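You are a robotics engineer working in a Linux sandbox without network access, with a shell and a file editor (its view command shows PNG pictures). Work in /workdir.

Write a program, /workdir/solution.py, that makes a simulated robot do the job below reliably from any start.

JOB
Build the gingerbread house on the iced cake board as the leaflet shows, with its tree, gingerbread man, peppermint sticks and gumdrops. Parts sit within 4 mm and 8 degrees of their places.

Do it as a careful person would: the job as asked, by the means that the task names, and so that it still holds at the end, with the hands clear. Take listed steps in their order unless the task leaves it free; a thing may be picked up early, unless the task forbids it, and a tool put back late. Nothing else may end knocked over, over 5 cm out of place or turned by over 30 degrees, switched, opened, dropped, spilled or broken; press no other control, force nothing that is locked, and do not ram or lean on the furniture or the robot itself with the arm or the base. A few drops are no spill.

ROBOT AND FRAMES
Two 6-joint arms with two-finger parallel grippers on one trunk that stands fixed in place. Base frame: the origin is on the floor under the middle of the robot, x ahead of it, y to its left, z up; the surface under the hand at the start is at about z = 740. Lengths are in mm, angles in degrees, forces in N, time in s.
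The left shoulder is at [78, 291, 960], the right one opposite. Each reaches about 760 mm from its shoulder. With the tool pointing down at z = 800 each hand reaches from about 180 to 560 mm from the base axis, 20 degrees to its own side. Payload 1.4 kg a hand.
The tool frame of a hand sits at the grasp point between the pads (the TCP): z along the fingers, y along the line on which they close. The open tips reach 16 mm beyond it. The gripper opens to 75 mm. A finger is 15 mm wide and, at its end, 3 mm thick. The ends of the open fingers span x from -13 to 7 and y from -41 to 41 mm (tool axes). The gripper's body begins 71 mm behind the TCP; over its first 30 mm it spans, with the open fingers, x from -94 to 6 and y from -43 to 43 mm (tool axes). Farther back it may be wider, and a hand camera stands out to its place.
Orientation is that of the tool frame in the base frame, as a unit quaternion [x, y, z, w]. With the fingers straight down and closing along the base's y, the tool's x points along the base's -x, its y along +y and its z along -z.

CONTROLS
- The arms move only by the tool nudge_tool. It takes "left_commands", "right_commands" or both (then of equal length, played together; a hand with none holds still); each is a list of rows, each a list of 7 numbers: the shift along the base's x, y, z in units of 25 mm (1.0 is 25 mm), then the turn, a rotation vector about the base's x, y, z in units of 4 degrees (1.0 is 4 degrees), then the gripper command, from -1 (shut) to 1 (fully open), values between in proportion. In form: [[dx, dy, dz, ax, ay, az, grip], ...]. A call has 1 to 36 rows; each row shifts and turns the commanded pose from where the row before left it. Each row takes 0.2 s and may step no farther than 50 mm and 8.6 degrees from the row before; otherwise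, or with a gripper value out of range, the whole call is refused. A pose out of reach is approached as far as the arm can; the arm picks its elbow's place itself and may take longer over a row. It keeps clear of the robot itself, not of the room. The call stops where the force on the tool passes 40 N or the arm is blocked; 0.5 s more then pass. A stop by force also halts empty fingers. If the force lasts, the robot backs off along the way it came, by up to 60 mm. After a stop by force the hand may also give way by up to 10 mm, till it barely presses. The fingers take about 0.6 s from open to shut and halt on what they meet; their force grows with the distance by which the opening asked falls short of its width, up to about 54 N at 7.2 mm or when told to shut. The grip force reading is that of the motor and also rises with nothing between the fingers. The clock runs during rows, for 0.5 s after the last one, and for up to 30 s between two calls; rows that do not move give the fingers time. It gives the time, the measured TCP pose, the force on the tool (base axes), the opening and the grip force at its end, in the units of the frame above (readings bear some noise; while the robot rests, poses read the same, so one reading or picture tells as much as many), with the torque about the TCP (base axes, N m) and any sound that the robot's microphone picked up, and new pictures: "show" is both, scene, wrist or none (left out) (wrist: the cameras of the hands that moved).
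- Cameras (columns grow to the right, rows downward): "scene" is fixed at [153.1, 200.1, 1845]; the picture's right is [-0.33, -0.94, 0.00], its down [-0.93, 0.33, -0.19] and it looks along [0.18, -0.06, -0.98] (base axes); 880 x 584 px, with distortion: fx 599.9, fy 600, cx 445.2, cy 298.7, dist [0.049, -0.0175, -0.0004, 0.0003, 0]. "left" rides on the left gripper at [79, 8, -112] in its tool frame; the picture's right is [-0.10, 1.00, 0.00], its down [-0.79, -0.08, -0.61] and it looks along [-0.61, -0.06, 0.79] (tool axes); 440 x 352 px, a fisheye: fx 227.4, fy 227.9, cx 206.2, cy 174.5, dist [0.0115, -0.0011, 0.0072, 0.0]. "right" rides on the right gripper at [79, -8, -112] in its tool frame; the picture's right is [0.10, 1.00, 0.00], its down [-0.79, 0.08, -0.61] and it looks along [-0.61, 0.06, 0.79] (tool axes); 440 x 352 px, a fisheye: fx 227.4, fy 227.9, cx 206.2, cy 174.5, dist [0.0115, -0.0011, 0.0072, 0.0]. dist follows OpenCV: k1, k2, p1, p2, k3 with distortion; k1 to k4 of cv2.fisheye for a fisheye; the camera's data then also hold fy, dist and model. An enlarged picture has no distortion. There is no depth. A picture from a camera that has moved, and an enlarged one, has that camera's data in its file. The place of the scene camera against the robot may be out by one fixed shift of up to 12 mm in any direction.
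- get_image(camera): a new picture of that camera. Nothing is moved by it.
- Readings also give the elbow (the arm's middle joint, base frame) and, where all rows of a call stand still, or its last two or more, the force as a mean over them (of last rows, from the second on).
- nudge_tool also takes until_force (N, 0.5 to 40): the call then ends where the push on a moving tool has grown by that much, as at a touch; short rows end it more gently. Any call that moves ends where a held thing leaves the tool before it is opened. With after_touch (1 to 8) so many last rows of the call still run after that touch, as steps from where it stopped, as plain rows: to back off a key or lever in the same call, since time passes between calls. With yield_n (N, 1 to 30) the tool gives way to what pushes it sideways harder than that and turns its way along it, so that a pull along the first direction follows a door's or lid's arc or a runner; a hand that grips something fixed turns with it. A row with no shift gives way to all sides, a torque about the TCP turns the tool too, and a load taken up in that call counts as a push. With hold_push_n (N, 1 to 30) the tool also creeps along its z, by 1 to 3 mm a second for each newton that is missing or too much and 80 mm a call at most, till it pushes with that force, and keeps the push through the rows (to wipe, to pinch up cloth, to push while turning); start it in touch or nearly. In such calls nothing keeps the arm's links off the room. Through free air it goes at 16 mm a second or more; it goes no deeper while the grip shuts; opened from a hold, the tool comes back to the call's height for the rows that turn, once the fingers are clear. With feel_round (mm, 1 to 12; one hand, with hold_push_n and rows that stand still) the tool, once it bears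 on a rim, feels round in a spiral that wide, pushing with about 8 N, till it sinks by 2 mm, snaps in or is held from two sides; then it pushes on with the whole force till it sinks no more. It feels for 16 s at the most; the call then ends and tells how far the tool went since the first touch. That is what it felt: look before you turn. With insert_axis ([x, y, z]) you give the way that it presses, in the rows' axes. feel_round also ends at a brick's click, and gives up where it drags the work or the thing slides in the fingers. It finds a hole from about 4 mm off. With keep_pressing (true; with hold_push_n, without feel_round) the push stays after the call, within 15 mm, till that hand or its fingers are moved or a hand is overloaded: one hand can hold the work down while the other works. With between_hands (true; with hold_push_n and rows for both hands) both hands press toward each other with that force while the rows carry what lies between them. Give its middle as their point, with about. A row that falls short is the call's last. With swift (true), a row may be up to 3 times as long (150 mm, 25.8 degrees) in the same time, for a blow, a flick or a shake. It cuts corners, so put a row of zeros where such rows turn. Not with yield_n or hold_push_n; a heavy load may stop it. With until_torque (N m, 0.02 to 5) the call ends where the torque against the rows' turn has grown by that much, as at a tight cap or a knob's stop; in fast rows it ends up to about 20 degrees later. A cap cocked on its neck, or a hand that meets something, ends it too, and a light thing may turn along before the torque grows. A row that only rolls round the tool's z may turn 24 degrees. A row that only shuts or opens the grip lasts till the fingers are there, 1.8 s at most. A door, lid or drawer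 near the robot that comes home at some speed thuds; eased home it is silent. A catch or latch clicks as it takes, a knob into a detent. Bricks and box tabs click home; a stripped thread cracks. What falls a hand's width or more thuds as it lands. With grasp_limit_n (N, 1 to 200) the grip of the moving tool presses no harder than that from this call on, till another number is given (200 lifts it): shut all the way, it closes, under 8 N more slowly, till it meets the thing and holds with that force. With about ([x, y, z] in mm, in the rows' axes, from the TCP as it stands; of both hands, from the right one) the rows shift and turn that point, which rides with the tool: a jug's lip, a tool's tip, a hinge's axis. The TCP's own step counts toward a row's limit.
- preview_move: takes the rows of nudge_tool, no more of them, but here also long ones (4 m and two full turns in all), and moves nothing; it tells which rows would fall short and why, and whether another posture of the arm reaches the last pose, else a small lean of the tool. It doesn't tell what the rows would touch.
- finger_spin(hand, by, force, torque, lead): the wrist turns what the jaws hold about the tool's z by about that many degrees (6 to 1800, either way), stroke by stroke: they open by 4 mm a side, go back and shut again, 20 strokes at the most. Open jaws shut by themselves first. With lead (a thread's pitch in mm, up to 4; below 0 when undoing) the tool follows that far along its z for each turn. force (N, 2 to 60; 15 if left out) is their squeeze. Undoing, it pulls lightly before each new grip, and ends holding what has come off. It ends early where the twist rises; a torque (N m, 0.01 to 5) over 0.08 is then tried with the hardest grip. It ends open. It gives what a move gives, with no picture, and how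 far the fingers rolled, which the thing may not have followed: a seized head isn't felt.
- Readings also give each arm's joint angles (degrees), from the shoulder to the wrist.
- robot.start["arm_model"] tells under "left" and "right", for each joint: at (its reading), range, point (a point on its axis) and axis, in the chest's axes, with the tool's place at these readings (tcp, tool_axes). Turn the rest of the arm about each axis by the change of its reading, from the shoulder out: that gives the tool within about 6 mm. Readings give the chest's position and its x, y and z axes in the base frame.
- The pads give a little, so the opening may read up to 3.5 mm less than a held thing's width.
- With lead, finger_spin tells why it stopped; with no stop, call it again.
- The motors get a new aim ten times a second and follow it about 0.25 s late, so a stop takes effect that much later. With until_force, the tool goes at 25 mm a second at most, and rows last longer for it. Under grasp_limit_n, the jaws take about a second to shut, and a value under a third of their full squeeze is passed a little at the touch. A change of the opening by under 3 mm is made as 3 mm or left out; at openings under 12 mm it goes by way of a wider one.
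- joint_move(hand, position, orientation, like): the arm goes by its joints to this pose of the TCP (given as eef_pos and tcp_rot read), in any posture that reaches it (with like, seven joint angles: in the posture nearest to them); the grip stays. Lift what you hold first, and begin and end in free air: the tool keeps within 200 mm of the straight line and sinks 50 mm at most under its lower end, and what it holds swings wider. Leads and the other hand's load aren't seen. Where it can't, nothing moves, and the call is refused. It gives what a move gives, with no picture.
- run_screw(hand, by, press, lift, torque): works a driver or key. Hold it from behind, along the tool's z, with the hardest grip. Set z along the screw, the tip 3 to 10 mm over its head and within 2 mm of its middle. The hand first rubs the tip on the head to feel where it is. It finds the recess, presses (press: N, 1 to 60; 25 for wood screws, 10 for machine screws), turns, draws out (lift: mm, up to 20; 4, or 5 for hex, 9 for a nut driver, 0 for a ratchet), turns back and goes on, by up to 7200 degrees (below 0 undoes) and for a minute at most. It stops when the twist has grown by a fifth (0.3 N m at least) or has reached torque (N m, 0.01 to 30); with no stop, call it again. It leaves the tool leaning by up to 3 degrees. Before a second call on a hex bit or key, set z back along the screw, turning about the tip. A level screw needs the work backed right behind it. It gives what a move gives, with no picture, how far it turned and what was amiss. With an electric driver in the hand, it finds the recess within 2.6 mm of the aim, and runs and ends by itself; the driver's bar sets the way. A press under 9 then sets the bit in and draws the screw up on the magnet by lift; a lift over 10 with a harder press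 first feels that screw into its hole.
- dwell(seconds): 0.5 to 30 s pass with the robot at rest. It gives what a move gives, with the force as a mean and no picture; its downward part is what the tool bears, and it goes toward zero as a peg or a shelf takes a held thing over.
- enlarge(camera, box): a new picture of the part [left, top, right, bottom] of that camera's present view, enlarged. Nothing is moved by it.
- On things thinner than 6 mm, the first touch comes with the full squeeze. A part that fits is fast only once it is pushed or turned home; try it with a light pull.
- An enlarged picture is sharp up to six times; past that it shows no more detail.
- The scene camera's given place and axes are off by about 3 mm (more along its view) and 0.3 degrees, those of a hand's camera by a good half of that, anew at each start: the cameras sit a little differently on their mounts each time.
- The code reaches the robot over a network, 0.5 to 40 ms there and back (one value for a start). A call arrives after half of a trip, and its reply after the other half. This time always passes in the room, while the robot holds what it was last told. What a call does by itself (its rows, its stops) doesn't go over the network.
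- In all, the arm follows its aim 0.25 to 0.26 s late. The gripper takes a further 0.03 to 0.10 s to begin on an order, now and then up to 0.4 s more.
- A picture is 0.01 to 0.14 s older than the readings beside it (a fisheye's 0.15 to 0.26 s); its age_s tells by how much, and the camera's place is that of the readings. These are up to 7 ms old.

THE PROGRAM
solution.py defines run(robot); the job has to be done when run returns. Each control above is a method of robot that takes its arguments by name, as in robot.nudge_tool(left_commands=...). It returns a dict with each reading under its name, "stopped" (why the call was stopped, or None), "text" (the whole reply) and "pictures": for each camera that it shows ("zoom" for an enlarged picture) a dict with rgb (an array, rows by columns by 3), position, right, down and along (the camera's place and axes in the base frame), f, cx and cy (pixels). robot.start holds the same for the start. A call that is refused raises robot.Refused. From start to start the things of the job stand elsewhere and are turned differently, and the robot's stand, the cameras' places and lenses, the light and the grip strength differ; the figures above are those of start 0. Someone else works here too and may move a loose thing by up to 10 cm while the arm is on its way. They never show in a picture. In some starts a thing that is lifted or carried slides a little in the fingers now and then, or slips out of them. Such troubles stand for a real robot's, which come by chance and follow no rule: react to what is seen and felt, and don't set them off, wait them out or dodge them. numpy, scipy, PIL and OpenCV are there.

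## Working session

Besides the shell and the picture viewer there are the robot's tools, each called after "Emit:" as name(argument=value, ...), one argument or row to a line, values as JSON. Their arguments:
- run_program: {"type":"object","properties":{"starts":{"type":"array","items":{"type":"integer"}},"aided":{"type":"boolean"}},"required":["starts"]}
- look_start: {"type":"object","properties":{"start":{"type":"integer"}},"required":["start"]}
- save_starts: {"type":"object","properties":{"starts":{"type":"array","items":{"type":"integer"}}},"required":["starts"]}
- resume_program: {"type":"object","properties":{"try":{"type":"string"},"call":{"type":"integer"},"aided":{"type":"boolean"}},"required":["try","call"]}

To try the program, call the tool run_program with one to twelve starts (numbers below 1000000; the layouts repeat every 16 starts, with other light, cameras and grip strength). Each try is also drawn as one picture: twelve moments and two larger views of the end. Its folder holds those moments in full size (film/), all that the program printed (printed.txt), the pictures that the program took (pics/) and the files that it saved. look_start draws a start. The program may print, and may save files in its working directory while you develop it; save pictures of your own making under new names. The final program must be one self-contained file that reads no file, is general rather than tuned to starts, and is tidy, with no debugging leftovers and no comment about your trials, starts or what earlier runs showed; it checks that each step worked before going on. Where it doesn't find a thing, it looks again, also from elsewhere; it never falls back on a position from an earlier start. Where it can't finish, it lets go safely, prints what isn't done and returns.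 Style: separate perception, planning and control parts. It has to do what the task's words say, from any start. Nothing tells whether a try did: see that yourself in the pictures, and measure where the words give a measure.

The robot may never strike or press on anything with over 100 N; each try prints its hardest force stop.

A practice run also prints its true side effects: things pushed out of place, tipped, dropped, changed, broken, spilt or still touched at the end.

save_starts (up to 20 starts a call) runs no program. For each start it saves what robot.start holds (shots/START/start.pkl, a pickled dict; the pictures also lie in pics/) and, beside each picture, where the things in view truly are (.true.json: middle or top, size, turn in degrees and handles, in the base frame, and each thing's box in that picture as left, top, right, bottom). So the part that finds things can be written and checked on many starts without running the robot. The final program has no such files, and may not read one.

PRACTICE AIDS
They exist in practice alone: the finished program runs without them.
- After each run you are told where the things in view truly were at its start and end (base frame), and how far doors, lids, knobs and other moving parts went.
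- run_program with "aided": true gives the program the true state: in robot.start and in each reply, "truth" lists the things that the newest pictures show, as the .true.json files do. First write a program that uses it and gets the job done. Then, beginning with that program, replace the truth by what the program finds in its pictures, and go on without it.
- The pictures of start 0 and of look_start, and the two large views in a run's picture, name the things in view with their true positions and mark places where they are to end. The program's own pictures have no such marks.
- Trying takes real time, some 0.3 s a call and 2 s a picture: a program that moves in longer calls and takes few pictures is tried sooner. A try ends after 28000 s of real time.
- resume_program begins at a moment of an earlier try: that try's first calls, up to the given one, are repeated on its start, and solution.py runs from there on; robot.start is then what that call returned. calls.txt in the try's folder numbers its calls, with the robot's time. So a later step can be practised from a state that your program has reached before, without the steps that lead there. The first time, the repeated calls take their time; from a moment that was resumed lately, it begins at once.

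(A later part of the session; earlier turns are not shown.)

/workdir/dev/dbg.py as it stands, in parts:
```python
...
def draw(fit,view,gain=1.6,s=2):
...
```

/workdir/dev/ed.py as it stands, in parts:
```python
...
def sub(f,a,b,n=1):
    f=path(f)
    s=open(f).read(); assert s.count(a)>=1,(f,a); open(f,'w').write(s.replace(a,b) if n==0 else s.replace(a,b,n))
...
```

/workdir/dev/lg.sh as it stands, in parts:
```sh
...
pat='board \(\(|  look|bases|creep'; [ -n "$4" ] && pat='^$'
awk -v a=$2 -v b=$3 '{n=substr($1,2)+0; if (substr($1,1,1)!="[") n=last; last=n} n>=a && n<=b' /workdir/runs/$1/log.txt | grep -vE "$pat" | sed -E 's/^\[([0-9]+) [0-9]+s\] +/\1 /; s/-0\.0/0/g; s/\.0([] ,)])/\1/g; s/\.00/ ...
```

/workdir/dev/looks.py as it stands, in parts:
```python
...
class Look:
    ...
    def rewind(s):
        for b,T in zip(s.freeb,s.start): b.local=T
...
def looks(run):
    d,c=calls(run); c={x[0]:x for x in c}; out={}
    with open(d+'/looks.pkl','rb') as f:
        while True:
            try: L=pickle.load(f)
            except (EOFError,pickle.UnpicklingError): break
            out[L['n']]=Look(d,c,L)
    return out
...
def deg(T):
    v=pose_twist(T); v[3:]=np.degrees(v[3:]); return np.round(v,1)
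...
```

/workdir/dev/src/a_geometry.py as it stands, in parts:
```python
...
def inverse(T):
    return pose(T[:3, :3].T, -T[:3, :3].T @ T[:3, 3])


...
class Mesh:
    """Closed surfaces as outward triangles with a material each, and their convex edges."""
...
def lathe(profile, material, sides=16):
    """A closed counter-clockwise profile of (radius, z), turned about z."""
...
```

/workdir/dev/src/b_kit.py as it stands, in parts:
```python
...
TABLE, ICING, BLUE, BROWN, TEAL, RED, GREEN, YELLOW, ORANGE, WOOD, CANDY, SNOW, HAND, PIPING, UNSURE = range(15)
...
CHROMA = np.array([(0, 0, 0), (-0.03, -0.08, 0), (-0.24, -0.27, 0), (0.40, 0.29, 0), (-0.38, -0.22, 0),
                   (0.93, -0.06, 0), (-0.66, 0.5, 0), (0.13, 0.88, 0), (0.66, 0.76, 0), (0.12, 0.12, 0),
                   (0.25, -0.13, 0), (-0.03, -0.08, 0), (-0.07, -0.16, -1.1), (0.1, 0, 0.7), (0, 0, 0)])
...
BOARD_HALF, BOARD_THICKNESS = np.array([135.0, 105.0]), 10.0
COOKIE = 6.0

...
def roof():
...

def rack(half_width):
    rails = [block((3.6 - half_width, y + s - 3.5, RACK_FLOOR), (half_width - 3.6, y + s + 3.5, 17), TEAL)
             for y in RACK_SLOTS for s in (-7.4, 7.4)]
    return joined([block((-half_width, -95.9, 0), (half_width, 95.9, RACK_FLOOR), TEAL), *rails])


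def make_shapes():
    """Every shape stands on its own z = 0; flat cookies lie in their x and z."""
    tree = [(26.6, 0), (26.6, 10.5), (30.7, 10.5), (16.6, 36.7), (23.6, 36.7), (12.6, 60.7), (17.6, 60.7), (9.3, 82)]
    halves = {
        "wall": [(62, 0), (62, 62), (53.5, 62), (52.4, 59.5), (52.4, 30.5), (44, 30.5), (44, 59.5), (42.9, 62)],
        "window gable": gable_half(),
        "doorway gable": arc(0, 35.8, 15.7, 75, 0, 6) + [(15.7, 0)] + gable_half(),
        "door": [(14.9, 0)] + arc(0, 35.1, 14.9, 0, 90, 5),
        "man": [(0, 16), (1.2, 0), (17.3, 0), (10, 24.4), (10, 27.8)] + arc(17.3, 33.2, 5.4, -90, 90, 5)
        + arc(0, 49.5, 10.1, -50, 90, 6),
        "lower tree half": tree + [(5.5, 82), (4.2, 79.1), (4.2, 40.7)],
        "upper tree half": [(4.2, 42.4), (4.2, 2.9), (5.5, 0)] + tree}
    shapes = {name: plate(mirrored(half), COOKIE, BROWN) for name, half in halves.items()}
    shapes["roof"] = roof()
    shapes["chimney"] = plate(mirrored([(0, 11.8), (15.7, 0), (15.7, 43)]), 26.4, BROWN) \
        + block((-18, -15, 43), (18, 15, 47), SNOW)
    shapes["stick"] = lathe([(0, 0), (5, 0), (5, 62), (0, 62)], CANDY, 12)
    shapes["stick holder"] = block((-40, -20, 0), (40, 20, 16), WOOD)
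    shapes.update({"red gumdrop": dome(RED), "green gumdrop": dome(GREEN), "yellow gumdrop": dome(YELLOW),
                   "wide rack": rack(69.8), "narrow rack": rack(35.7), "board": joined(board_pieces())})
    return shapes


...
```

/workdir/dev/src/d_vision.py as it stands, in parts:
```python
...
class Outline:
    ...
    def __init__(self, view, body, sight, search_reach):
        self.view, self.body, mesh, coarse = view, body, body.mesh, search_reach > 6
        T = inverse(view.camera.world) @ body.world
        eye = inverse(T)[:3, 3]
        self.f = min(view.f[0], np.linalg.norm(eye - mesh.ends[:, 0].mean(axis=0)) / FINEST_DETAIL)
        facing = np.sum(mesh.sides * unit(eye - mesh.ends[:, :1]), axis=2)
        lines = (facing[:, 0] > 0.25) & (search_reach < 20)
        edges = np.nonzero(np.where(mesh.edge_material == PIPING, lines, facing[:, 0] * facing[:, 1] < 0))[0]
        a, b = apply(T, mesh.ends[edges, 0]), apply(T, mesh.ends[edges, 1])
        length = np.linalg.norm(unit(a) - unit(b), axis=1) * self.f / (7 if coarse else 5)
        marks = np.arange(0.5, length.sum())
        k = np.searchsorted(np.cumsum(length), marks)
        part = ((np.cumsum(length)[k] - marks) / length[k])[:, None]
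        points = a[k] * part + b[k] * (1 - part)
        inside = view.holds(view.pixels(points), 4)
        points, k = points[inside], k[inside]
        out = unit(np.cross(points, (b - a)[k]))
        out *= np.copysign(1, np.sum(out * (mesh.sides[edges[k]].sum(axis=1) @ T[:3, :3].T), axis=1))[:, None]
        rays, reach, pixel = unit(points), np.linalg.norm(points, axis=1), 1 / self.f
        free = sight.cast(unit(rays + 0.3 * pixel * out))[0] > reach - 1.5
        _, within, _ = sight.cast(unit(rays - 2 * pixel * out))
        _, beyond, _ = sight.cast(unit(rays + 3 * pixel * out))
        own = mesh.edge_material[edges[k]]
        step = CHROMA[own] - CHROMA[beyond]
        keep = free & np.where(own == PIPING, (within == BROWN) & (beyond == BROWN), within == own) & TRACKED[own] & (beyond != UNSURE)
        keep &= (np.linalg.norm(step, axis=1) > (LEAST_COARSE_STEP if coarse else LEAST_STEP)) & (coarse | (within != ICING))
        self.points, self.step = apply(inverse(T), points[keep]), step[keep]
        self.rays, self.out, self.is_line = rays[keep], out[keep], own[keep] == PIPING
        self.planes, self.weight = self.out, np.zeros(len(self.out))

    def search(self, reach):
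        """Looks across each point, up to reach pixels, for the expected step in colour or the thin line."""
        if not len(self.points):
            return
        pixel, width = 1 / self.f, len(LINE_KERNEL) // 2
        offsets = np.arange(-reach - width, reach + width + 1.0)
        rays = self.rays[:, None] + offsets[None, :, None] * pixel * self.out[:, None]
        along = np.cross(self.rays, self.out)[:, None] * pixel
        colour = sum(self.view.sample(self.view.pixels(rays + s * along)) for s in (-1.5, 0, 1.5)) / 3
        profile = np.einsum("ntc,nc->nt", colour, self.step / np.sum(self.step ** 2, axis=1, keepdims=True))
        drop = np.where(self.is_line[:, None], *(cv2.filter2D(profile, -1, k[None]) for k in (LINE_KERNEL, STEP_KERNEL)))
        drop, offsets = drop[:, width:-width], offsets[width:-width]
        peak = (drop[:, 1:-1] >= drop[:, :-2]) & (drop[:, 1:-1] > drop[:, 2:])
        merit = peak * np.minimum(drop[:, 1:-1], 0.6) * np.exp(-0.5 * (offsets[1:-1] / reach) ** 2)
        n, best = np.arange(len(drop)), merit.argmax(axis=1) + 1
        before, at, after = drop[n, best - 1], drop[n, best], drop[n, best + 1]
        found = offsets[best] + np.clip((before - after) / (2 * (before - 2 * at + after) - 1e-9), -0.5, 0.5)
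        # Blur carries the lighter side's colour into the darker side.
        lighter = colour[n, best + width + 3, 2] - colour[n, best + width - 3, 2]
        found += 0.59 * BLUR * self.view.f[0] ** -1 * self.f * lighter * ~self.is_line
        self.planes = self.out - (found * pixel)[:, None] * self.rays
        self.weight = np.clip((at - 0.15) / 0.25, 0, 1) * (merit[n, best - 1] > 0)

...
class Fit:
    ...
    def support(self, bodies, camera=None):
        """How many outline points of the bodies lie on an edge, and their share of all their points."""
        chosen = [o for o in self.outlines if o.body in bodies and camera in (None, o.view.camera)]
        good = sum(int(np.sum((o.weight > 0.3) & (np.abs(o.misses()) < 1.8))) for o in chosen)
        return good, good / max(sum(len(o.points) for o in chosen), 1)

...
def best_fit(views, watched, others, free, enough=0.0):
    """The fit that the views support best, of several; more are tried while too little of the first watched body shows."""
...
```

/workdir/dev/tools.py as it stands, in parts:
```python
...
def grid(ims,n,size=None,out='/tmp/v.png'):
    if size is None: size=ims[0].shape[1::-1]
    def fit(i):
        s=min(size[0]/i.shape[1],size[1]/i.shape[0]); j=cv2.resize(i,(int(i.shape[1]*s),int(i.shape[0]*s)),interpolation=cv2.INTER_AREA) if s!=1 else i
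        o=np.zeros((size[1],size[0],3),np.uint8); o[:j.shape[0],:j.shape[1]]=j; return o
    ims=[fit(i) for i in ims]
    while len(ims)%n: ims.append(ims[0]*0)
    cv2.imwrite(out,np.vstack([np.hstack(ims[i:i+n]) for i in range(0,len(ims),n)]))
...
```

View /tmp/v.png

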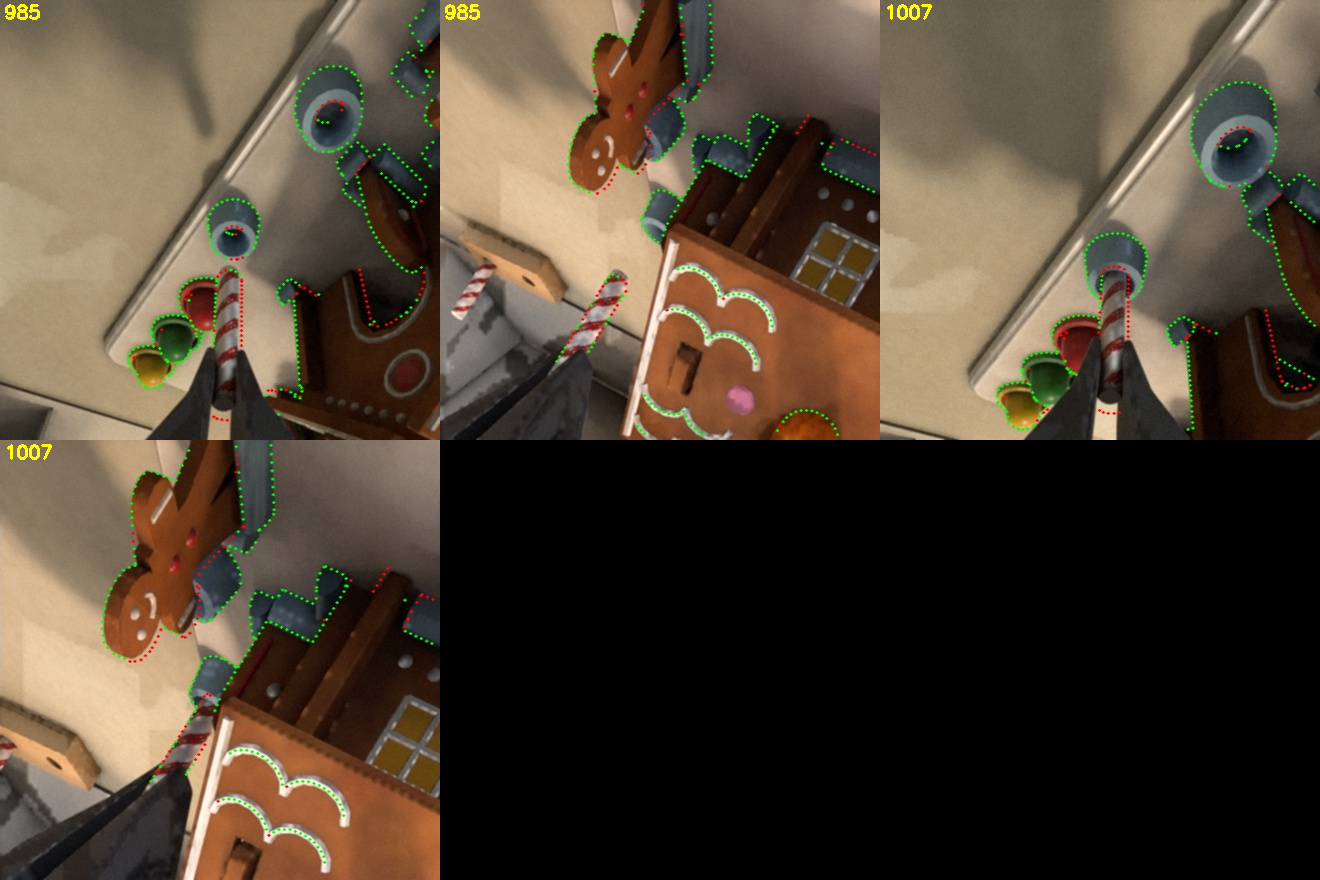

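```bash
cd /workdir/dev; cat looks.py; cat ed.py; cat src/e_search.py
```

```text
"""the looks of a run, restored with the present models"""
from replay import *
from l_handle import *
from tools import grid,rectify,bgr
from dbg import draw
class Look:
    def __init__(s,d,calls,L):
        s.n,s.truth,s.run,s.tints=L['n'],L['truth'],d,L.get('tints'); s.bodies=[]; side=1
        for name,T,p,place in L['bodies']:
            mesh=SHAPES.get(name)
            if name=='mount': mesh=block(MOUNT_LOW,MOUNT_HIGH,HAND)
            if name.endswith(' hand'): mesh=PALM
            if name=='finger': mesh=FINGERS[side]; side=-side
            if name=='link': mesh=block((-36,-36,-30),(36,36,280),UNSURE)
            b=Body(name,T,mesh); b.kind=name; b.place=place; s.bodies.append(b)
        for b,(_,_,p,_) in zip(s.bodies,L['bodies']): b.parent=None if p is None else s.bodies[p]
        s._v=[(calls[n],c) for n,c in L['views']]; s._views=None
        s.freeb=[s.bodies[i] for i in L['free']]; s.start=L['start']; s.after=[b.local for b in s.freeb]
        pr=L['prior'].reshape(-1,6).copy(); pr[:,3:]=np.degrees(pr[:,3:]); s.free=dict(zip(s.freeb,pr))
        s.watched=[s.bodies[i] for i in L['watched']]; s.others=[b for b in s.bodies if b.mesh]; s.board=s.bodies[0]
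    @property
    def views(s):
        if s._views is None: s._views=[View(list(full(s.run,c)['pictures'].values())[0],s.bodies[k]) for c,k in s._v]
        return s._views
    def rewind(s):
        for b,T in zip(s.freeb,s.start): b.local=T
    def named(s,name): return [b for b in s.bodies if b.name==name]
def looks(run):
    d,c=calls(run); c={x[0]:x for x in c}; out={}
    with open(d+'/looks.pkl','rb') as f:
        while True:
            try: L=pickle.load(f)
            except (EOFError,pickle.UnpicklingError): break
            out[L['n']]=Look(d,c,L)
    return out
def flat(view,T,ur,vr,s=5,**k):
    """a view rectified onto the xy plane of T"""
    C=view.camera.world; z=dict(rgb=view.rgb,position=C[:3,3],right=C[:3,0],down=C[:3,1],along=C[:3,2],f=view.f[0],cx=view.centre[0],cy=view.centre[1])
    return rectify(z,T[:3,3],T[:3,0],T[:3,1],ur,vr,s,**k)
def deg(T):
    v=pose_twist(T); v[3:]=np.degrees(v[3:]); return np.round(v,1)
np.set_printoptions(suppress=True,precision=2,linewidth=200)
import os
def path(f): return next(p for p in ('/workdir/dev/src/'+f,'/workdir/dev/'+f) if os.path.exists(p))
def sub(f,a,b,n=1):
    f=path(f)
    s=open(f).read(); assert s.count(a)>=1,(f,a); open(f,'w').write(s.replace(a,b) if n==0 else s.replace(a,b,n))
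def between(f,a,b,new):
    """replaces from the start of a up to (not including) b; b=None: to the end"""
    f=path(f)
    s=open(f).read(); i=s.index(a); j=len(s) if b is None else s.index(b,i+1); open(f,'w').write(s[:i]+new+s[j:])
from d_vision import *

# ======================================================================================
# Perception: finding things on the table by their colours
# ======================================================================================

WORK_AREA = np.array([(140, -600), (730, 640)])
CELL, LAYER = 4.0, 8.0


class Snapshot:
    """A view, fixed in the world, with the colours of the pixels that nothing known covers."""

    def __init__(self, view, tint, known):
        self.view, self.tint, self.free = view.fixed(), tint, np.ones(view.size[::-1], np.float32)
        self.cover(known)

    def cover(self, bodies, border=3):
        view = self.view
        coarse = np.stack(np.meshgrid(*(np.arange(2, n, 4.0) for n in view.size)), axis=-1)
        owner = Sight(view.camera, bodies).cast(view.ray(coarse.reshape(-1, 2)))[2]
        free = cv2.erode(np.float32(owner < 0).reshape(coarse.shape[:2]), np.ones((border, border)))
        self.free *= cv2.resize(free, tuple(map(int, view.size)), interpolation=cv2.INTER_NEAREST)

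    def pixels(self, points):
        return self.view.pixels(apply(inverse(self.view.camera.world), points))

    def sample(self, points):
        """The colour at each point of the world, and whether it is in sight."""
        pixels = self.pixels(points)
        return self.view.sample(pixels) - self.tint, self.view.holds(pixels) * self.view.sample(pixels, self.free)


def table_tint(snapshots):
    """The commonest colour in the lighter half of what shows where the table is bound to be."""
    points = np.stack(np.meshgrid(np.arange(260, 500, 6.0), np.arange(-480, 560, 6.0), TABLE_Z), axis=-1)[:, :, 0]
    shown = [colour[seen > 0.5] for colour, seen in (s.sample(points) for s in snapshots) if seen.sum() > 100]
    colours = np.vstack([colour[colour[:, 2] > np.median(colour[:, 2]), :2] for colour in shown])
    tint = np.median(colours, axis=0)
    for reach in (0.1, 0.06, 0.04):
        tint = np.median(colours[np.linalg.norm(colours - tint, axis=1) < reach], axis=0)
    return np.r_[tint, 0].astype(np.float32)


def table_outline(snapshots):
    """The half planes (a, b, c with ax + by + c < 0) round all that shows the table's colour."""
    points = np.stack(np.meshgrid(*(np.arange(a, b, 6.0) for a, b in WORK_AREA.T), TABLE_Z), axis=-1)[:, :, 0]
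    votes = sum(seen * np.where(np.linalg.norm(colour[..., :2], axis=-1) < 0.08, 1, -0.7)
                for colour, seen in (s.sample(points) for s in snapshots))
    plain = cv2.morphologyEx(np.uint8(votes > 0.5), cv2.MORPH_OPEN, np.ones((7, 7)))
    return ConvexHull(points[plain > 0][:, :2]).equations


def likeness(colour, material):
    """From 0 to 1: how well colours suit a material."""
    own, colour = CHROMA[material, :2], colour[..., :2]
    along, across = colour @ own / (own @ own), colour @ (own[1], -own[0]) / (own @ own)
    width = 0.3 * np.clip(along, 0.5, 1.5)
    return np.clip(2 * along - 0.5, 0, 1) * np.clip(2.2 - 0.8 * along, 0, 1) * np.exp(-0.5 * (across / width) ** 2)


@lru_cache(maxsize=None)
def colour_marks(mesh):
    """(material, points) for each colour that a shape shows from above, the chief one first; and points round it."""
    points, normals, materials = surface(mesh, 4.0)
    above = Sight(Body("above", shift(z=2000) @ turn(X, 180)), [Body("shape", np.eye(4), mesh)])
    rays = (points + 0.3 * normals) * (1, -1, -1) + (0, 0, 2000)
    shown = TRACKED[materials] & (normals[:, 2] > -0.3) & (above.cast(unit(rays))[0] > np.linalg.norm(rays, axis=1) - 45)
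    low, high = points.min(axis=0) - 8, points.max(axis=0) + 8
    corners = np.array([(x, y, low[2] + 8) for x, y in (low[:2], (high[0], low[1]), high[:2], (low[0], high[1]))])
    around = np.linspace(corners, np.roll(corners, 1, axis=0), 10, endpoint=False).reshape(-1, 3)
    shares = np.bincount(materials[shown]) / shown.sum()
    order = np.random.default_rng(0).permutation(len(points))
    return [(m, points[order][(shown & (materials == m))[order]][:56])
            for m in np.argsort(-shares) if shares[m] > 0.04], around


class ColourField:
    """How well a set of snapshots suits a shape's colours over an area of the table, layer by layer."""

    def __init__(self, snapshots, area, mesh):
        self.snapshots, (self.marks, self.around) = snapshots, colour_marks(mesh)
        self.pad = int((np.linalg.norm(np.abs(mesh.triangles).max(axis=(0, 1))[:2]) + 20) / CELL)
        self.x, self.y = (np.arange(a - self.pad * CELL, b + self.pad * CELL, CELL) for a, b in np.transpose(area))
        self.layers = {}

    def _layer(self, layer):
        """For each material: the summed likeness and the count of views, cell by cell, at one height."""
        if layer not in self.layers:
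            points = np.stack(np.broadcast_arrays(self.x[:, None], self.y, TABLE_Z + layer * LAYER), axis=-1)
            sums = {material: np.zeros((len(self.x), len(self.y), 2), np.float32) for material, _ in self.marks}
            for snapshot in self.snapshots:
                i, j = np.nonzero(snapshot.view.holds(snapshot.pixels(points[::8, ::8])))
                if len(i):
                    cells = tuple(slice(max(8 * k.min() - 12, 0), 8 * k.max() + 13) for k in (i, j))
                    colour, seen = snapshot.sample(points[cells])
                    for material, total in sums.items():
                        total[cells] += np.dstack([likeness(colour, material) * seen, seen])
            self.layers[layer] = {material: cv2.GaussianBlur(total, (0, 0), 0.8) for material, total in sums.items()}
        return self.layers[layer]

    def _share(self, material, points):
        """For a shape's origin at each cell: the mean likeness at its points."""
        rows, columns = len(self.x) - 2 * self.pad, len(self.y) - 2 * self.pad
        sums = np.zeros((rows, columns, 2), np.float32)
        for i, j, layer in np.round(points / (CELL, CELL, LAYER) + (self.pad, self.pad, 0)).astype(int):
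            sums += self._layer(layer)[material][i:i + rows, j:j + columns]
        return sums[..., 0] / np.maximum(sums[..., 1], 0.6 * len(points))

    def candidates(self, height, yaws, count, allowed):
        """The best (score, pose) pairs for the shape, standing at that height."""
        marks, scores = self.marks, []
        for yaw in yaws:
            T = shift(z=height - TABLE_Z) @ turn(Z, yaw)
            inside = np.prod([self._share(material, apply(T, points)) + 0.02 for material, points in marks], axis=0)
            scores.append(inside ** (1 / len(marks)) * (1 - self._share(marks[0][0], apply(T, self.around))))
        scores, found = np.array(scores) * allowed(self.x[self.pad:-self.pad, None], self.y[self.pad:-self.pad]), []
        for _ in range(count):
            k, i, j = np.unravel_index(scores.argmax(), scores.shape)
            found.append((float(scores[k, i, j]), shift(self.x[i + self.pad], self.y[j + self.pad], height) @ turn(Z, yaws[k])))
            alike = np.abs((np.array(yaws) - yaws[k] + 180) % 360 - 180) < 25
            scores[alike, max(i - 5, 0):i + 6, max(j - 5, 0):j + 6] = 0
        return found
```

```bash
cd /workdir/dev; cp -r src bak/src_ctx10; cat > /tmp/e.py <<'E'
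from ed import *
sub('b_kit.py','''def rack(half_width):''','''def stick():
    """Its stripes would pass for its ends, so only its long sides make its outline."""
    mesh = lathe([(0, 0), (4.8, 0), (4.8, 62), (0, 62)], CANDY, 12)
    long = np.ptp(mesh.ends[..., 2], axis=1) > 1
    return Mesh(mesh.triangles, CANDY, (mesh.ends[long], mesh.sides[long], mesh.edge_material[long]))


def rack(half_width):''')
sub('b_kit.py','''    shapes["roof"] = roof()
''','''    shapes["roof"], shapes["stick"] = roof(), stick()
''')
sub('b_kit.py','''    shapes["stick"] = lathe([(0, 0), (5, 0), (5, 62), (0, 62)], CANDY, 12)
''','')
sub('b_kit.py','COOKIE = 6.0','COOKIE, STRIPE_PERIOD = 6.0, 10.0')
sub('d_vision.py','''        facing = np.sum(mesh.sides''','''        period = STRIPE_PERIOD * self.f / np.linalg.norm(eye)
        self.smear = period * np.linspace(-0.44, 0.44, 9) if body.name == "stick" else (-1.5, 0, 1.5)
        facing = np.sum(mesh.sides''')
sub('d_vision.py','''for s in (-1.5, 0, 1.5)) / 3''','''for s in self.smear) / len(self.smear)''')
E
./py /tmp/e.py; cat > /tmp/t.py <<'E'
from looks import *
L=looks('037_start41')
ims=[]
for n,l in L.items():
    if n<963: continue
    st=[b for b in l.freeb if b.name=='stick']
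    if not st: continue
    l.rewind(); s=st[0]; before=s.local
    out=[]
    for per,ch in ((10,(0.25,-0.13,0)),(14,(0.25,-0.13,0)),(10,(0.35,-0.1,0))):
        import d_vision; d_vision.STRIPE_PERIOD=per; CHROMA[CANDY]=ch
        l.rewind()
        if s.parent and 'hand' in s.parent.name and n>1030:
            g=[x for x in L.values() if x.n==1039][0]; s.local=g.start[0]
        b0=s.local
        fr=dict(l.free); fr[s]=np.array([2,2,0.5,3,3,1.])
        f=best_fit(l.views,[s]+[b for b in l.watched if b is not s],l.others,fr,0)
        out.append(f"{f.support([s])[0]:3d} {f.support([s])[1]:.2f} {deg(inverse(b0)@s.local)[[0,1,3,4]]}")
        if per==10 and ch[0]==0.25: ims+= [draw(f,v) for v in l.views] if n in (985,1007,1046,1057,1075) else []
    print(n,*out,sep=' | ')
grid(ims,4,(380,380))
E
cat dbg.py; ./py /tmp/t.py
```

```text
import sys; sys.path.insert(0,'/workdir/dev/src')
from tools import *
from d_vision import *
def cam_pose(p): return pose(Rotation.from_matrix(np.array([p['right'],p['down'],p['along']]).T).as_matrix(),p['position'])
def draw(fit,view,gain=1.6,s=2):
    im=np.clip(bgr(view.rgb)*gain,0,255).astype('u1'); im=cv2.resize(im,None,fx=s,fy=s,interpolation=cv2.INTER_CUBIC)
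    for o in fit.outlines:
        if o.view is not view: continue
        px=view.pixels(apply(inverse(view.camera.world)@o.body.world,o.points)); m=o.misses()
        for p,mi,w in zip(px,m,o.weight):
            if np.isfinite(p).all():
                cv2.circle(im,tuple(np.round(((p+0.5)*s-0.5)*16).astype(int)),int(12*s),(0,255,0) if w>0.3 and abs(mi)<1.8 else (0,0,255),-1,cv2.LINE_AA,4)
    return im
981 |  20 0.45 [ 0.8  0.5 -0.2 -2.3] |  22 0.50 [ 0.6  0.1  0.  -0.2] |  19 0.43 [ 0.8  0.2  0.1 -1.3]
985 |  45 0.69 [ 1.2  0.3 -0.3 -0.3] |  50 0.76 [ 1.3  0.3 -0.2 -0.3] |  44 0.65 [ 0.  -0.5 -0.1 -0.5]
988 |  42 0.66 [ 0.2 -0.3 -0.1 -0.2] |  45 0.68 [ 0.2 -0.2  0.1 -0.2] |  42 0.64 [ 0.3 -0.3 -0.1 -0.3]
993 |  44 0.71 [ 1.2  0.4 -0.4  0.3] |  47 0.76 [ 1.3  0.6 -0.1  0.2] |  38 0.59 [ 0.2 -0.2 -0.1 -0. ]
999 |  39 0.66 [-0.3 -0.4 -0.2  0.8] |  48 0.70 [ 0.7  0.4 -0.8  2.1] |  38 0.64 [-0.2 -0.3 -0.2  0.7]
1004 |  29 0.56 [-0.4 -0.1  0.1  0.6] |  33 0.63 [-0.3  0.1  0.2  0.6] |  27 0.52 [-0.3 -0.   0.   0.7]
1007 |  32 0.60 [-0.4 -0.3  0.   0.6] |  46 0.72 [ 1.1  0.8 -0.9  2.2] |  39 0.62 [ 1.   0.6 -0.9  1.8]
1021 |  51 0.59 [-0.4 -0.4 -0.3  0.1] |  55 0.64 [-0.4 -0.3 -0.3  0.1] |  47 0.55 [-0.4 -0.4 -0.3  0.1]
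1039 |  20 0.50 [ 1.3  0.1  0.1 -0.5] |  20 0.50 [ 1.2  0.1  0.1 -0.6] |  20 0.50 [ 1.3  0.1  0.1 -0.5]
1043 |  44 0.70 [ 1.4 -1.  -0.4 -1.6] |  39 0.60 [ 1.4 -1.3 -0.2 -1.5] |  43 0.66 [ 1.4 -0.7 -0.4 -1.8]
1046 |  40 0.62 [-0.7  0.3 -0.3 -0.4] |  40 0.63 [-0.6  1.6  0.3 -0.7] |  38 0.59 [-0.7  0.2 -0.3 -0.3]
1051 |  37 0.59 [-0.2  0.3 -0.1 -1.1] |  34 0.54 [-0.3 -0.1  0.  -0.8] |  36 0.57 [-0.2  0.2  0.  -0.8]
1057 |  37 0.60 [-0.7  0.5  0.7  0.6] |  33 0.53 [-0.3  0.3  0.3 -0. ] |  33 0.53 [-0.3  0.3  0.3 -0.1]
1062 |  26 0.46 [-0.7  0.3 -0.1 -0.3] |  23 0.41 [-0.8  0.3 -0.1 -0.1] |  25 0.45 [-0.7  0.4 -0.1 -0.2]
1075 |  45 0.58 [0.  0.2 0.1 0.5] |  47 0.60 [ 0.1 -0.1 -0.4  0.6] |  41 0.54 [0.  0.2 0.2 0.6]
```

View /tmp/v.png

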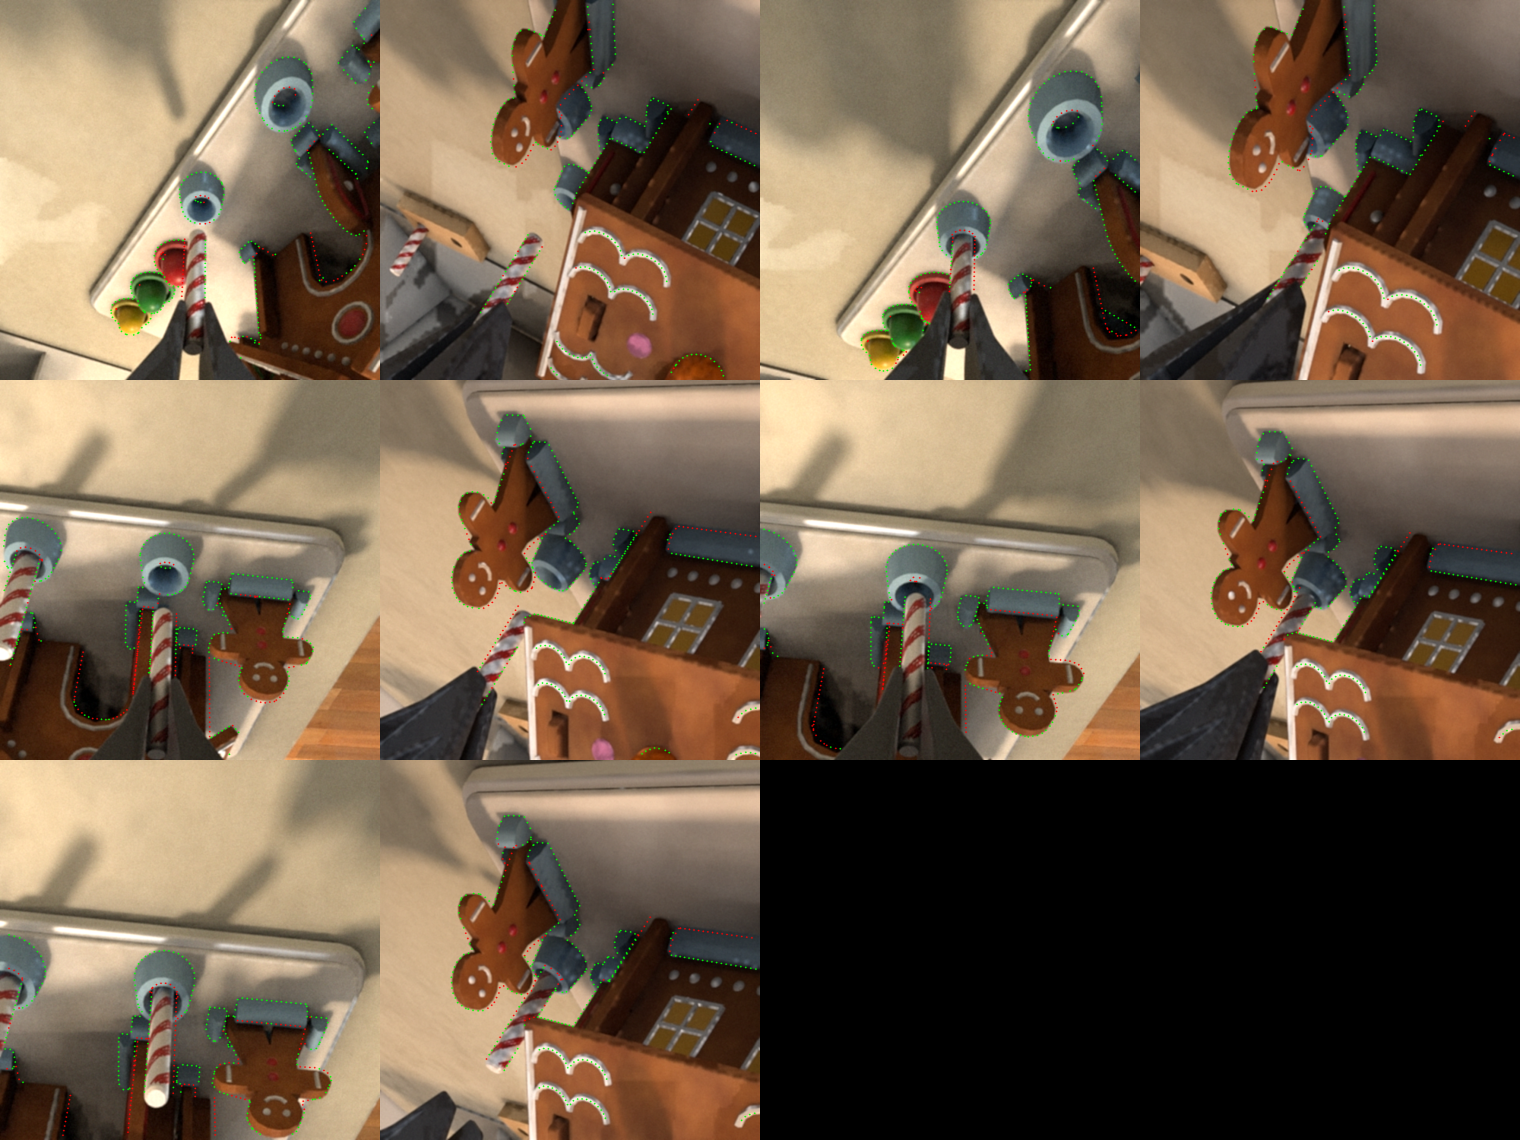

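```bash
cd /workdir/dev; sed -i 's/6.0, 10.0$/6.0, 12.0/; s/(4.8, 0), (4.8, 62)/(4.7, 0), (4.7, 62)/' src/b_kit.py; grep -h " SET " ../runs/02[6-9]*/log.txt ../runs/03*/log.txt | sed -E 's/^\[[0-9]+ [0-9]+s\] +SET //' | sort | cut -c1-120 | awk '{k=$1; c[k]++; if (c[k]<=14) print}'
```

```text
chimney [0.5 0.4 0.1 -0.1 -0.2 -0.2] TRUE ([1.4 0.3 0.7],0,0)
door [-0.0 -0.4 -1.2 -0.7 0.1 -1.8] TRUE ([-0.5 0.3 0.0],0,0)
door [-0.4 -0.3 -2.1 -1.3 0.8 -0.4] TRUE ([-0.6 0.4 0.0],0,0)
door [-0.7 -0.8 -1.0 -1.1 0.1 -0.1] TRUE ([0.1 1.2 0.0],0,0)
door [-0.7 0.1 -1.0 -0.4 0.4 0.1] TRUE ([0.3 -0.7 -0.0],0,0)
door [0.1 -0.4 -0.4 -0.1 -0.2 -1.2] TRUE ([-0.1 -1.5 0.0],0,0)
door [0.1 -0.5 -1.2 -0.4 -0.1 0.7] TRUE ([-0.3 0.7 0.0],0,0)
door [0.1 -1.6 -1.0 -1.1 0.0 0.3] TRUE ([0.2 0.5 0.0],0,0)
door [0.5 -0.3 -0.4 -0.1 -0.0 -0.6] TRUE ([0.6 1.5 0.0],1,0)
door [0.6 -0.2 -0.1 -0.2 0.4 -1.7] TRUE ([0.6 1.3 0.0],1,0)
door [0.6 0.1 -0.3 0.1 0.0 -0.8] TRUE ([0.8 -0.4 0.0],0,0)
doorway gable [-0.1 -0.4 -1.3 -0.2 0.2 0.3] TRUE ([0.1 -0.7 -0.5],1,1)
doorway gable [-0.3 -0.6 -2.6 0.7 -0.0 0.0] TRUE ([-0.9 -0.7 -0.5],0,0)
doorway gable [-0.7 1.1 -2.0 -0.4 0.2 -0.2] TRUE ([-1.1 1.3 -0.5],0,0)
doorway gable [-1.7 1.2 -1.4 -0.5 -0.1 0.0] TRUE ([-1.9 1.5 -0.5],0,0)
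doorway gable [0.4 0.7 -0.7 0.5 0.4 0.1] TRUE ([-1.7 0.6 -0.5],1,2)
doorway gable [0.9 -0.5 -0.1 -0.8 -0.8 0.6] TRUE ([1.3 -0.0 -0.5],1,0)
doorway gable [1.4 0.6 -1.4 -0.1 0.2 0.2] TRUE ([1.7 -0.7 -0.5],0,0)
doorway gable [1.4 2.0 -1.5 -0.3 0.0 0.2] TRUE ([2.1 1.4 -0.5],0,0)
green gumdrop [-1.1 0.9 0.7 0.5 0.1 -0.0] (28,0.82) TRUE ([-0.6 1.8 -0.5],-23,0)
lower tree half [-0.7 0.7 -0.1 -0.3 1.0 -0.2] TRUE ([-0.8 1.7 0.0],1,0)
man [-0.4 -0.2 0.6 0.2 0.7 1.6] TRUE ([-0.9 -0.0 0.2],1,0)
red gumdrop [-1.0 1.0 0.4 0.1 0.0 -0.2] (30,0.88) TRUE ([0.0 1.0 -0.5],-2,0)
roof [-0.3 -1.2 -1.5 0.0 0.3 -0.1] TRUE ([0.0 -1.9 -2.3],0,38)
roof [-0.7 -1.5 -0.7 -1.1 -0.2 -1.2] TRUE ([-1.3 -0.7 -1.2],-1,38)
roof [-1.8 1.9 -0.8 -0.1 -0.2 0.1] TRUE ([-0.6 1.1 -1.8],0,38)
roof [0.7 0.1 -1.0 -0.3 0.4 0.6] TRUE ([1.1 -0.1 -1.4],0,38)
roof [1.0 2.1 -1.5 1.0 0.7 -0.9] TRUE ([1.2 1.4 -1.3],-1,38)
roof [1.3 2.4 -1.6 0.7 0.3 -0.7] TRUE ([1.2 2.3 -1.4],-1,38)
roof [1.5 2.8 -1.4 0.6 0.4 -0.6] TRUE ([1.9 1.9 -0.8],-1,38)
roof [1.7 -0.8 -0.7 -1.0 0.3 1.1] TRUE ([1.4 -2.0 -1.2],2,38)
stick [-0.2 0.1 -0.4 -1.1 -0.3 -0.2] (36,0.40) TRUE ([0.4 0.4 0.0],0,0)
stick [0.2 0.8 2.2 0.2 -0.6 -0.2] (33,0.33) TRUE ([-0.3 0.3 0.0],30,0)
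upper tree half [-1.0 1.7 0.1 -0.1 -0.4 0.6] TRUE ([-1.8 0.2 0.0],2,0)
wall [-0.1 -0.1 -0.2 0.4 0.3 0.0] TRUE ([1.4 0.3 0.0],0,0)
wall [-0.1 -1.2 -1.0 -1.0 0.2 0.4] TRUE ([0.3 -2.2 0.0],0,0)
wall [-0.1 -1.3 -0.5 -1.2 -0.0 0.4] TRUE ([0.1 -0.7 0.0],1,0)
wall [-0.1 0.4 -1.1 1.1 0.3 0.6] TRUE ([-0.2 0.4 0.0],0,0)
wall [-0.4 -2.4 -15.2 8.6 -1.2 -2.7] TRUE ([0.3 -15.2 -4.0],0,34)
wall [-0.6 0.4 -3.0 0.3 -0.4 0.6] TRUE ([-0.4 1.6 0.0],0,0)
wall [-0.9 -0.9 -1.2 -0.6 0.3 0.1] TRUE ([-2.0 -1.5 0.0],1,0)
wall [0.0 0.2 -0.7 0.4 0.1 -0.3] TRUE ([0.4 -1.6 -0.0],0,0)
wall [0.1 -0.4 -0.7 0.0 -0.0 0.4] TRUE ([-0.2 -2.1 0.0],0,0)
wall [0.1 -0.6 -0.3 -0.4 -0.2 0.1] TRUE ([-0.3 -0.7 0.0],0,0)
wall [0.1 -1.0 -1.0 -0.8 -0.1 0.2] TRUE ([0.0 0.7 0.0],0,0)
wall [0.1 0.2 -0.7 0.2 0.3 0.3] TRUE ([0.0 0.4 0.0],0,0)
wall [0.2 -0.7 -0.3 -0.4 0.2 0.3] TRUE ([1.0 0.5 0.0],1,0)
wall [0.2 -1.4 -0.8 -1.5 0.0 0.6] TRUE ([0.5 0.2 0.0],1,0)
window gable [-0.3 -0.1 -2.5 0.1 0.3 -0.4] TRUE ([0.9 -0.7 -0.5],0,0)
window gable [-0.4 0.2 -1.2 -0.3 0.4 -0.2] TRUE ([0.1 -0.9 -0.5],0,0)
window gable [0.2 0.1 -2.2 -1.1 0.3 0.4] TRUE ([0.4 -1.0 -0.5],0,0)
window gable [0.5 -0.3 -1.4 0.2 0.1 0.3] TRUE ([1.4 -1.0 -0.5],0,0)
window gable [1.1 2.5 -1.2 1.0 0.3 0.6] TRUE ([0.9 0.1 -0.5],0,1)
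window gable [1.9 -0.7 -0.3 -0.8 0.1 -0.2] TRUE ([-0.0 1.5 -0.5],1,0)
window gable [2.1 1.4 -1.4 0.6 -0.6 0.5] TRUE ([2.9 -0.9 -0.5],0,0)
window gable [2.2 0.7 -0.6 0.8 -0.3 0.1] TRUE ([2.6 -0.5 -0.5],0,0)
yellow gumdrop [0.8 0.4 0.7 -0.7 -1.0 -0.1] (30,0.91) TRUE ([-97.1 -91.8 -9.5],11,0)
```

```bash
cd /workdir/dev; for r in ../runs/029_*; do grep -B7 -E "SET (window|doorway) gable" $r/log.txt | grep -E "SET|moved" | sed -E 's/^\[([0-9]+) [0-9]+s\] +/\1 /; s/-0\.0/0/g; s/\.0([] ,)])/\1/g; s/\.00//g; s/off \[[^]]*\]//' | cut -c1-200 | sed "s|^|${r: -2} |" ; done
```

```text
32 324 SET window gable [1.9 -0.7 -0.3 -0.8 0.1 -0.2] TRUE ([0 1.5 -0.5],1,0)
32 416 SET doorway gable [0.4 0.7 -0.7 0.5 0.4 0.1] TRUE ([-1.7 0.6 -0.5],1,2)
35 316 SET window gable [-0.3 -0.1 -2.5 0.1 0.3 -0.4] TRUE ([0.9 -0.7 -0.5],0,0)
35 411 SET doorway gable [-1.7 1.2 -1.4 -0.5 -0.1 0] TRUE ([-1.9 1.5 -0.5],0,0)
36 321 SET window gable [0.2 0.1 -2.2 -1.1 0.3 0.4] TRUE ([0.4 -1 -0.5],0,0)
36 396 SET doorway gable [1.4 2 -1.5 -0.3 0 0.2] TRUE ([2.1 1.4 -0.5],0,0)
40 339 SET window gable [2.1 1.4 -1.4 0.6 -0.6 0.5] TRUE ([2.9 -0.9 -0.5],0,0)
40 436 SET doorway gable [0.9 -0.5 -0.1 -0.8 -0.8 0.6] TRUE ([1.3 0 -0.5],1,0)
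41 318 SET window gable [1.1 2.5 -1.2 1 0.3 0.6] TRUE ([0.9 0.1 -0.5],0,1)
41 416 SET doorway gable [-0.7 1.1 -2 -0.4 0.2 -0.2] TRUE ([-1.1 1.3 -0.5],0,0)
42 318 SET window gable [0.5 -0.3 -1.4 0.2 0.1 0.3] TRUE ([1.4 -1 -0.5],0,0)
42 406 SET doorway gable [-0.1 -0.4 -1.3 -0.2 0.2 0.3] TRUE ([0.1 -0.7 -0.5],1,1)
45 313 SET window gable [-0.4 0.2 -1.2 -0.3 0.4 -0.2] TRUE ([0.1 -0.9 -0.5],0,0)
45 392 SET doorway gable [1.4 0.6 -1.4 -0.1 0.2 0.2] TRUE ([1.7 -0.7 -0.5],0,0)
46 362 SET window gable [2.2 0.7 -0.6 0.8 -0.3 0.1] TRUE ([2.6 -0.5 -0.5],0,0)
46 444 SET doorway gable [-0.3 -0.6 -2.6 0.7 0 0] TRUE ([-0.9 -0.7 -0.5],0,0)
```

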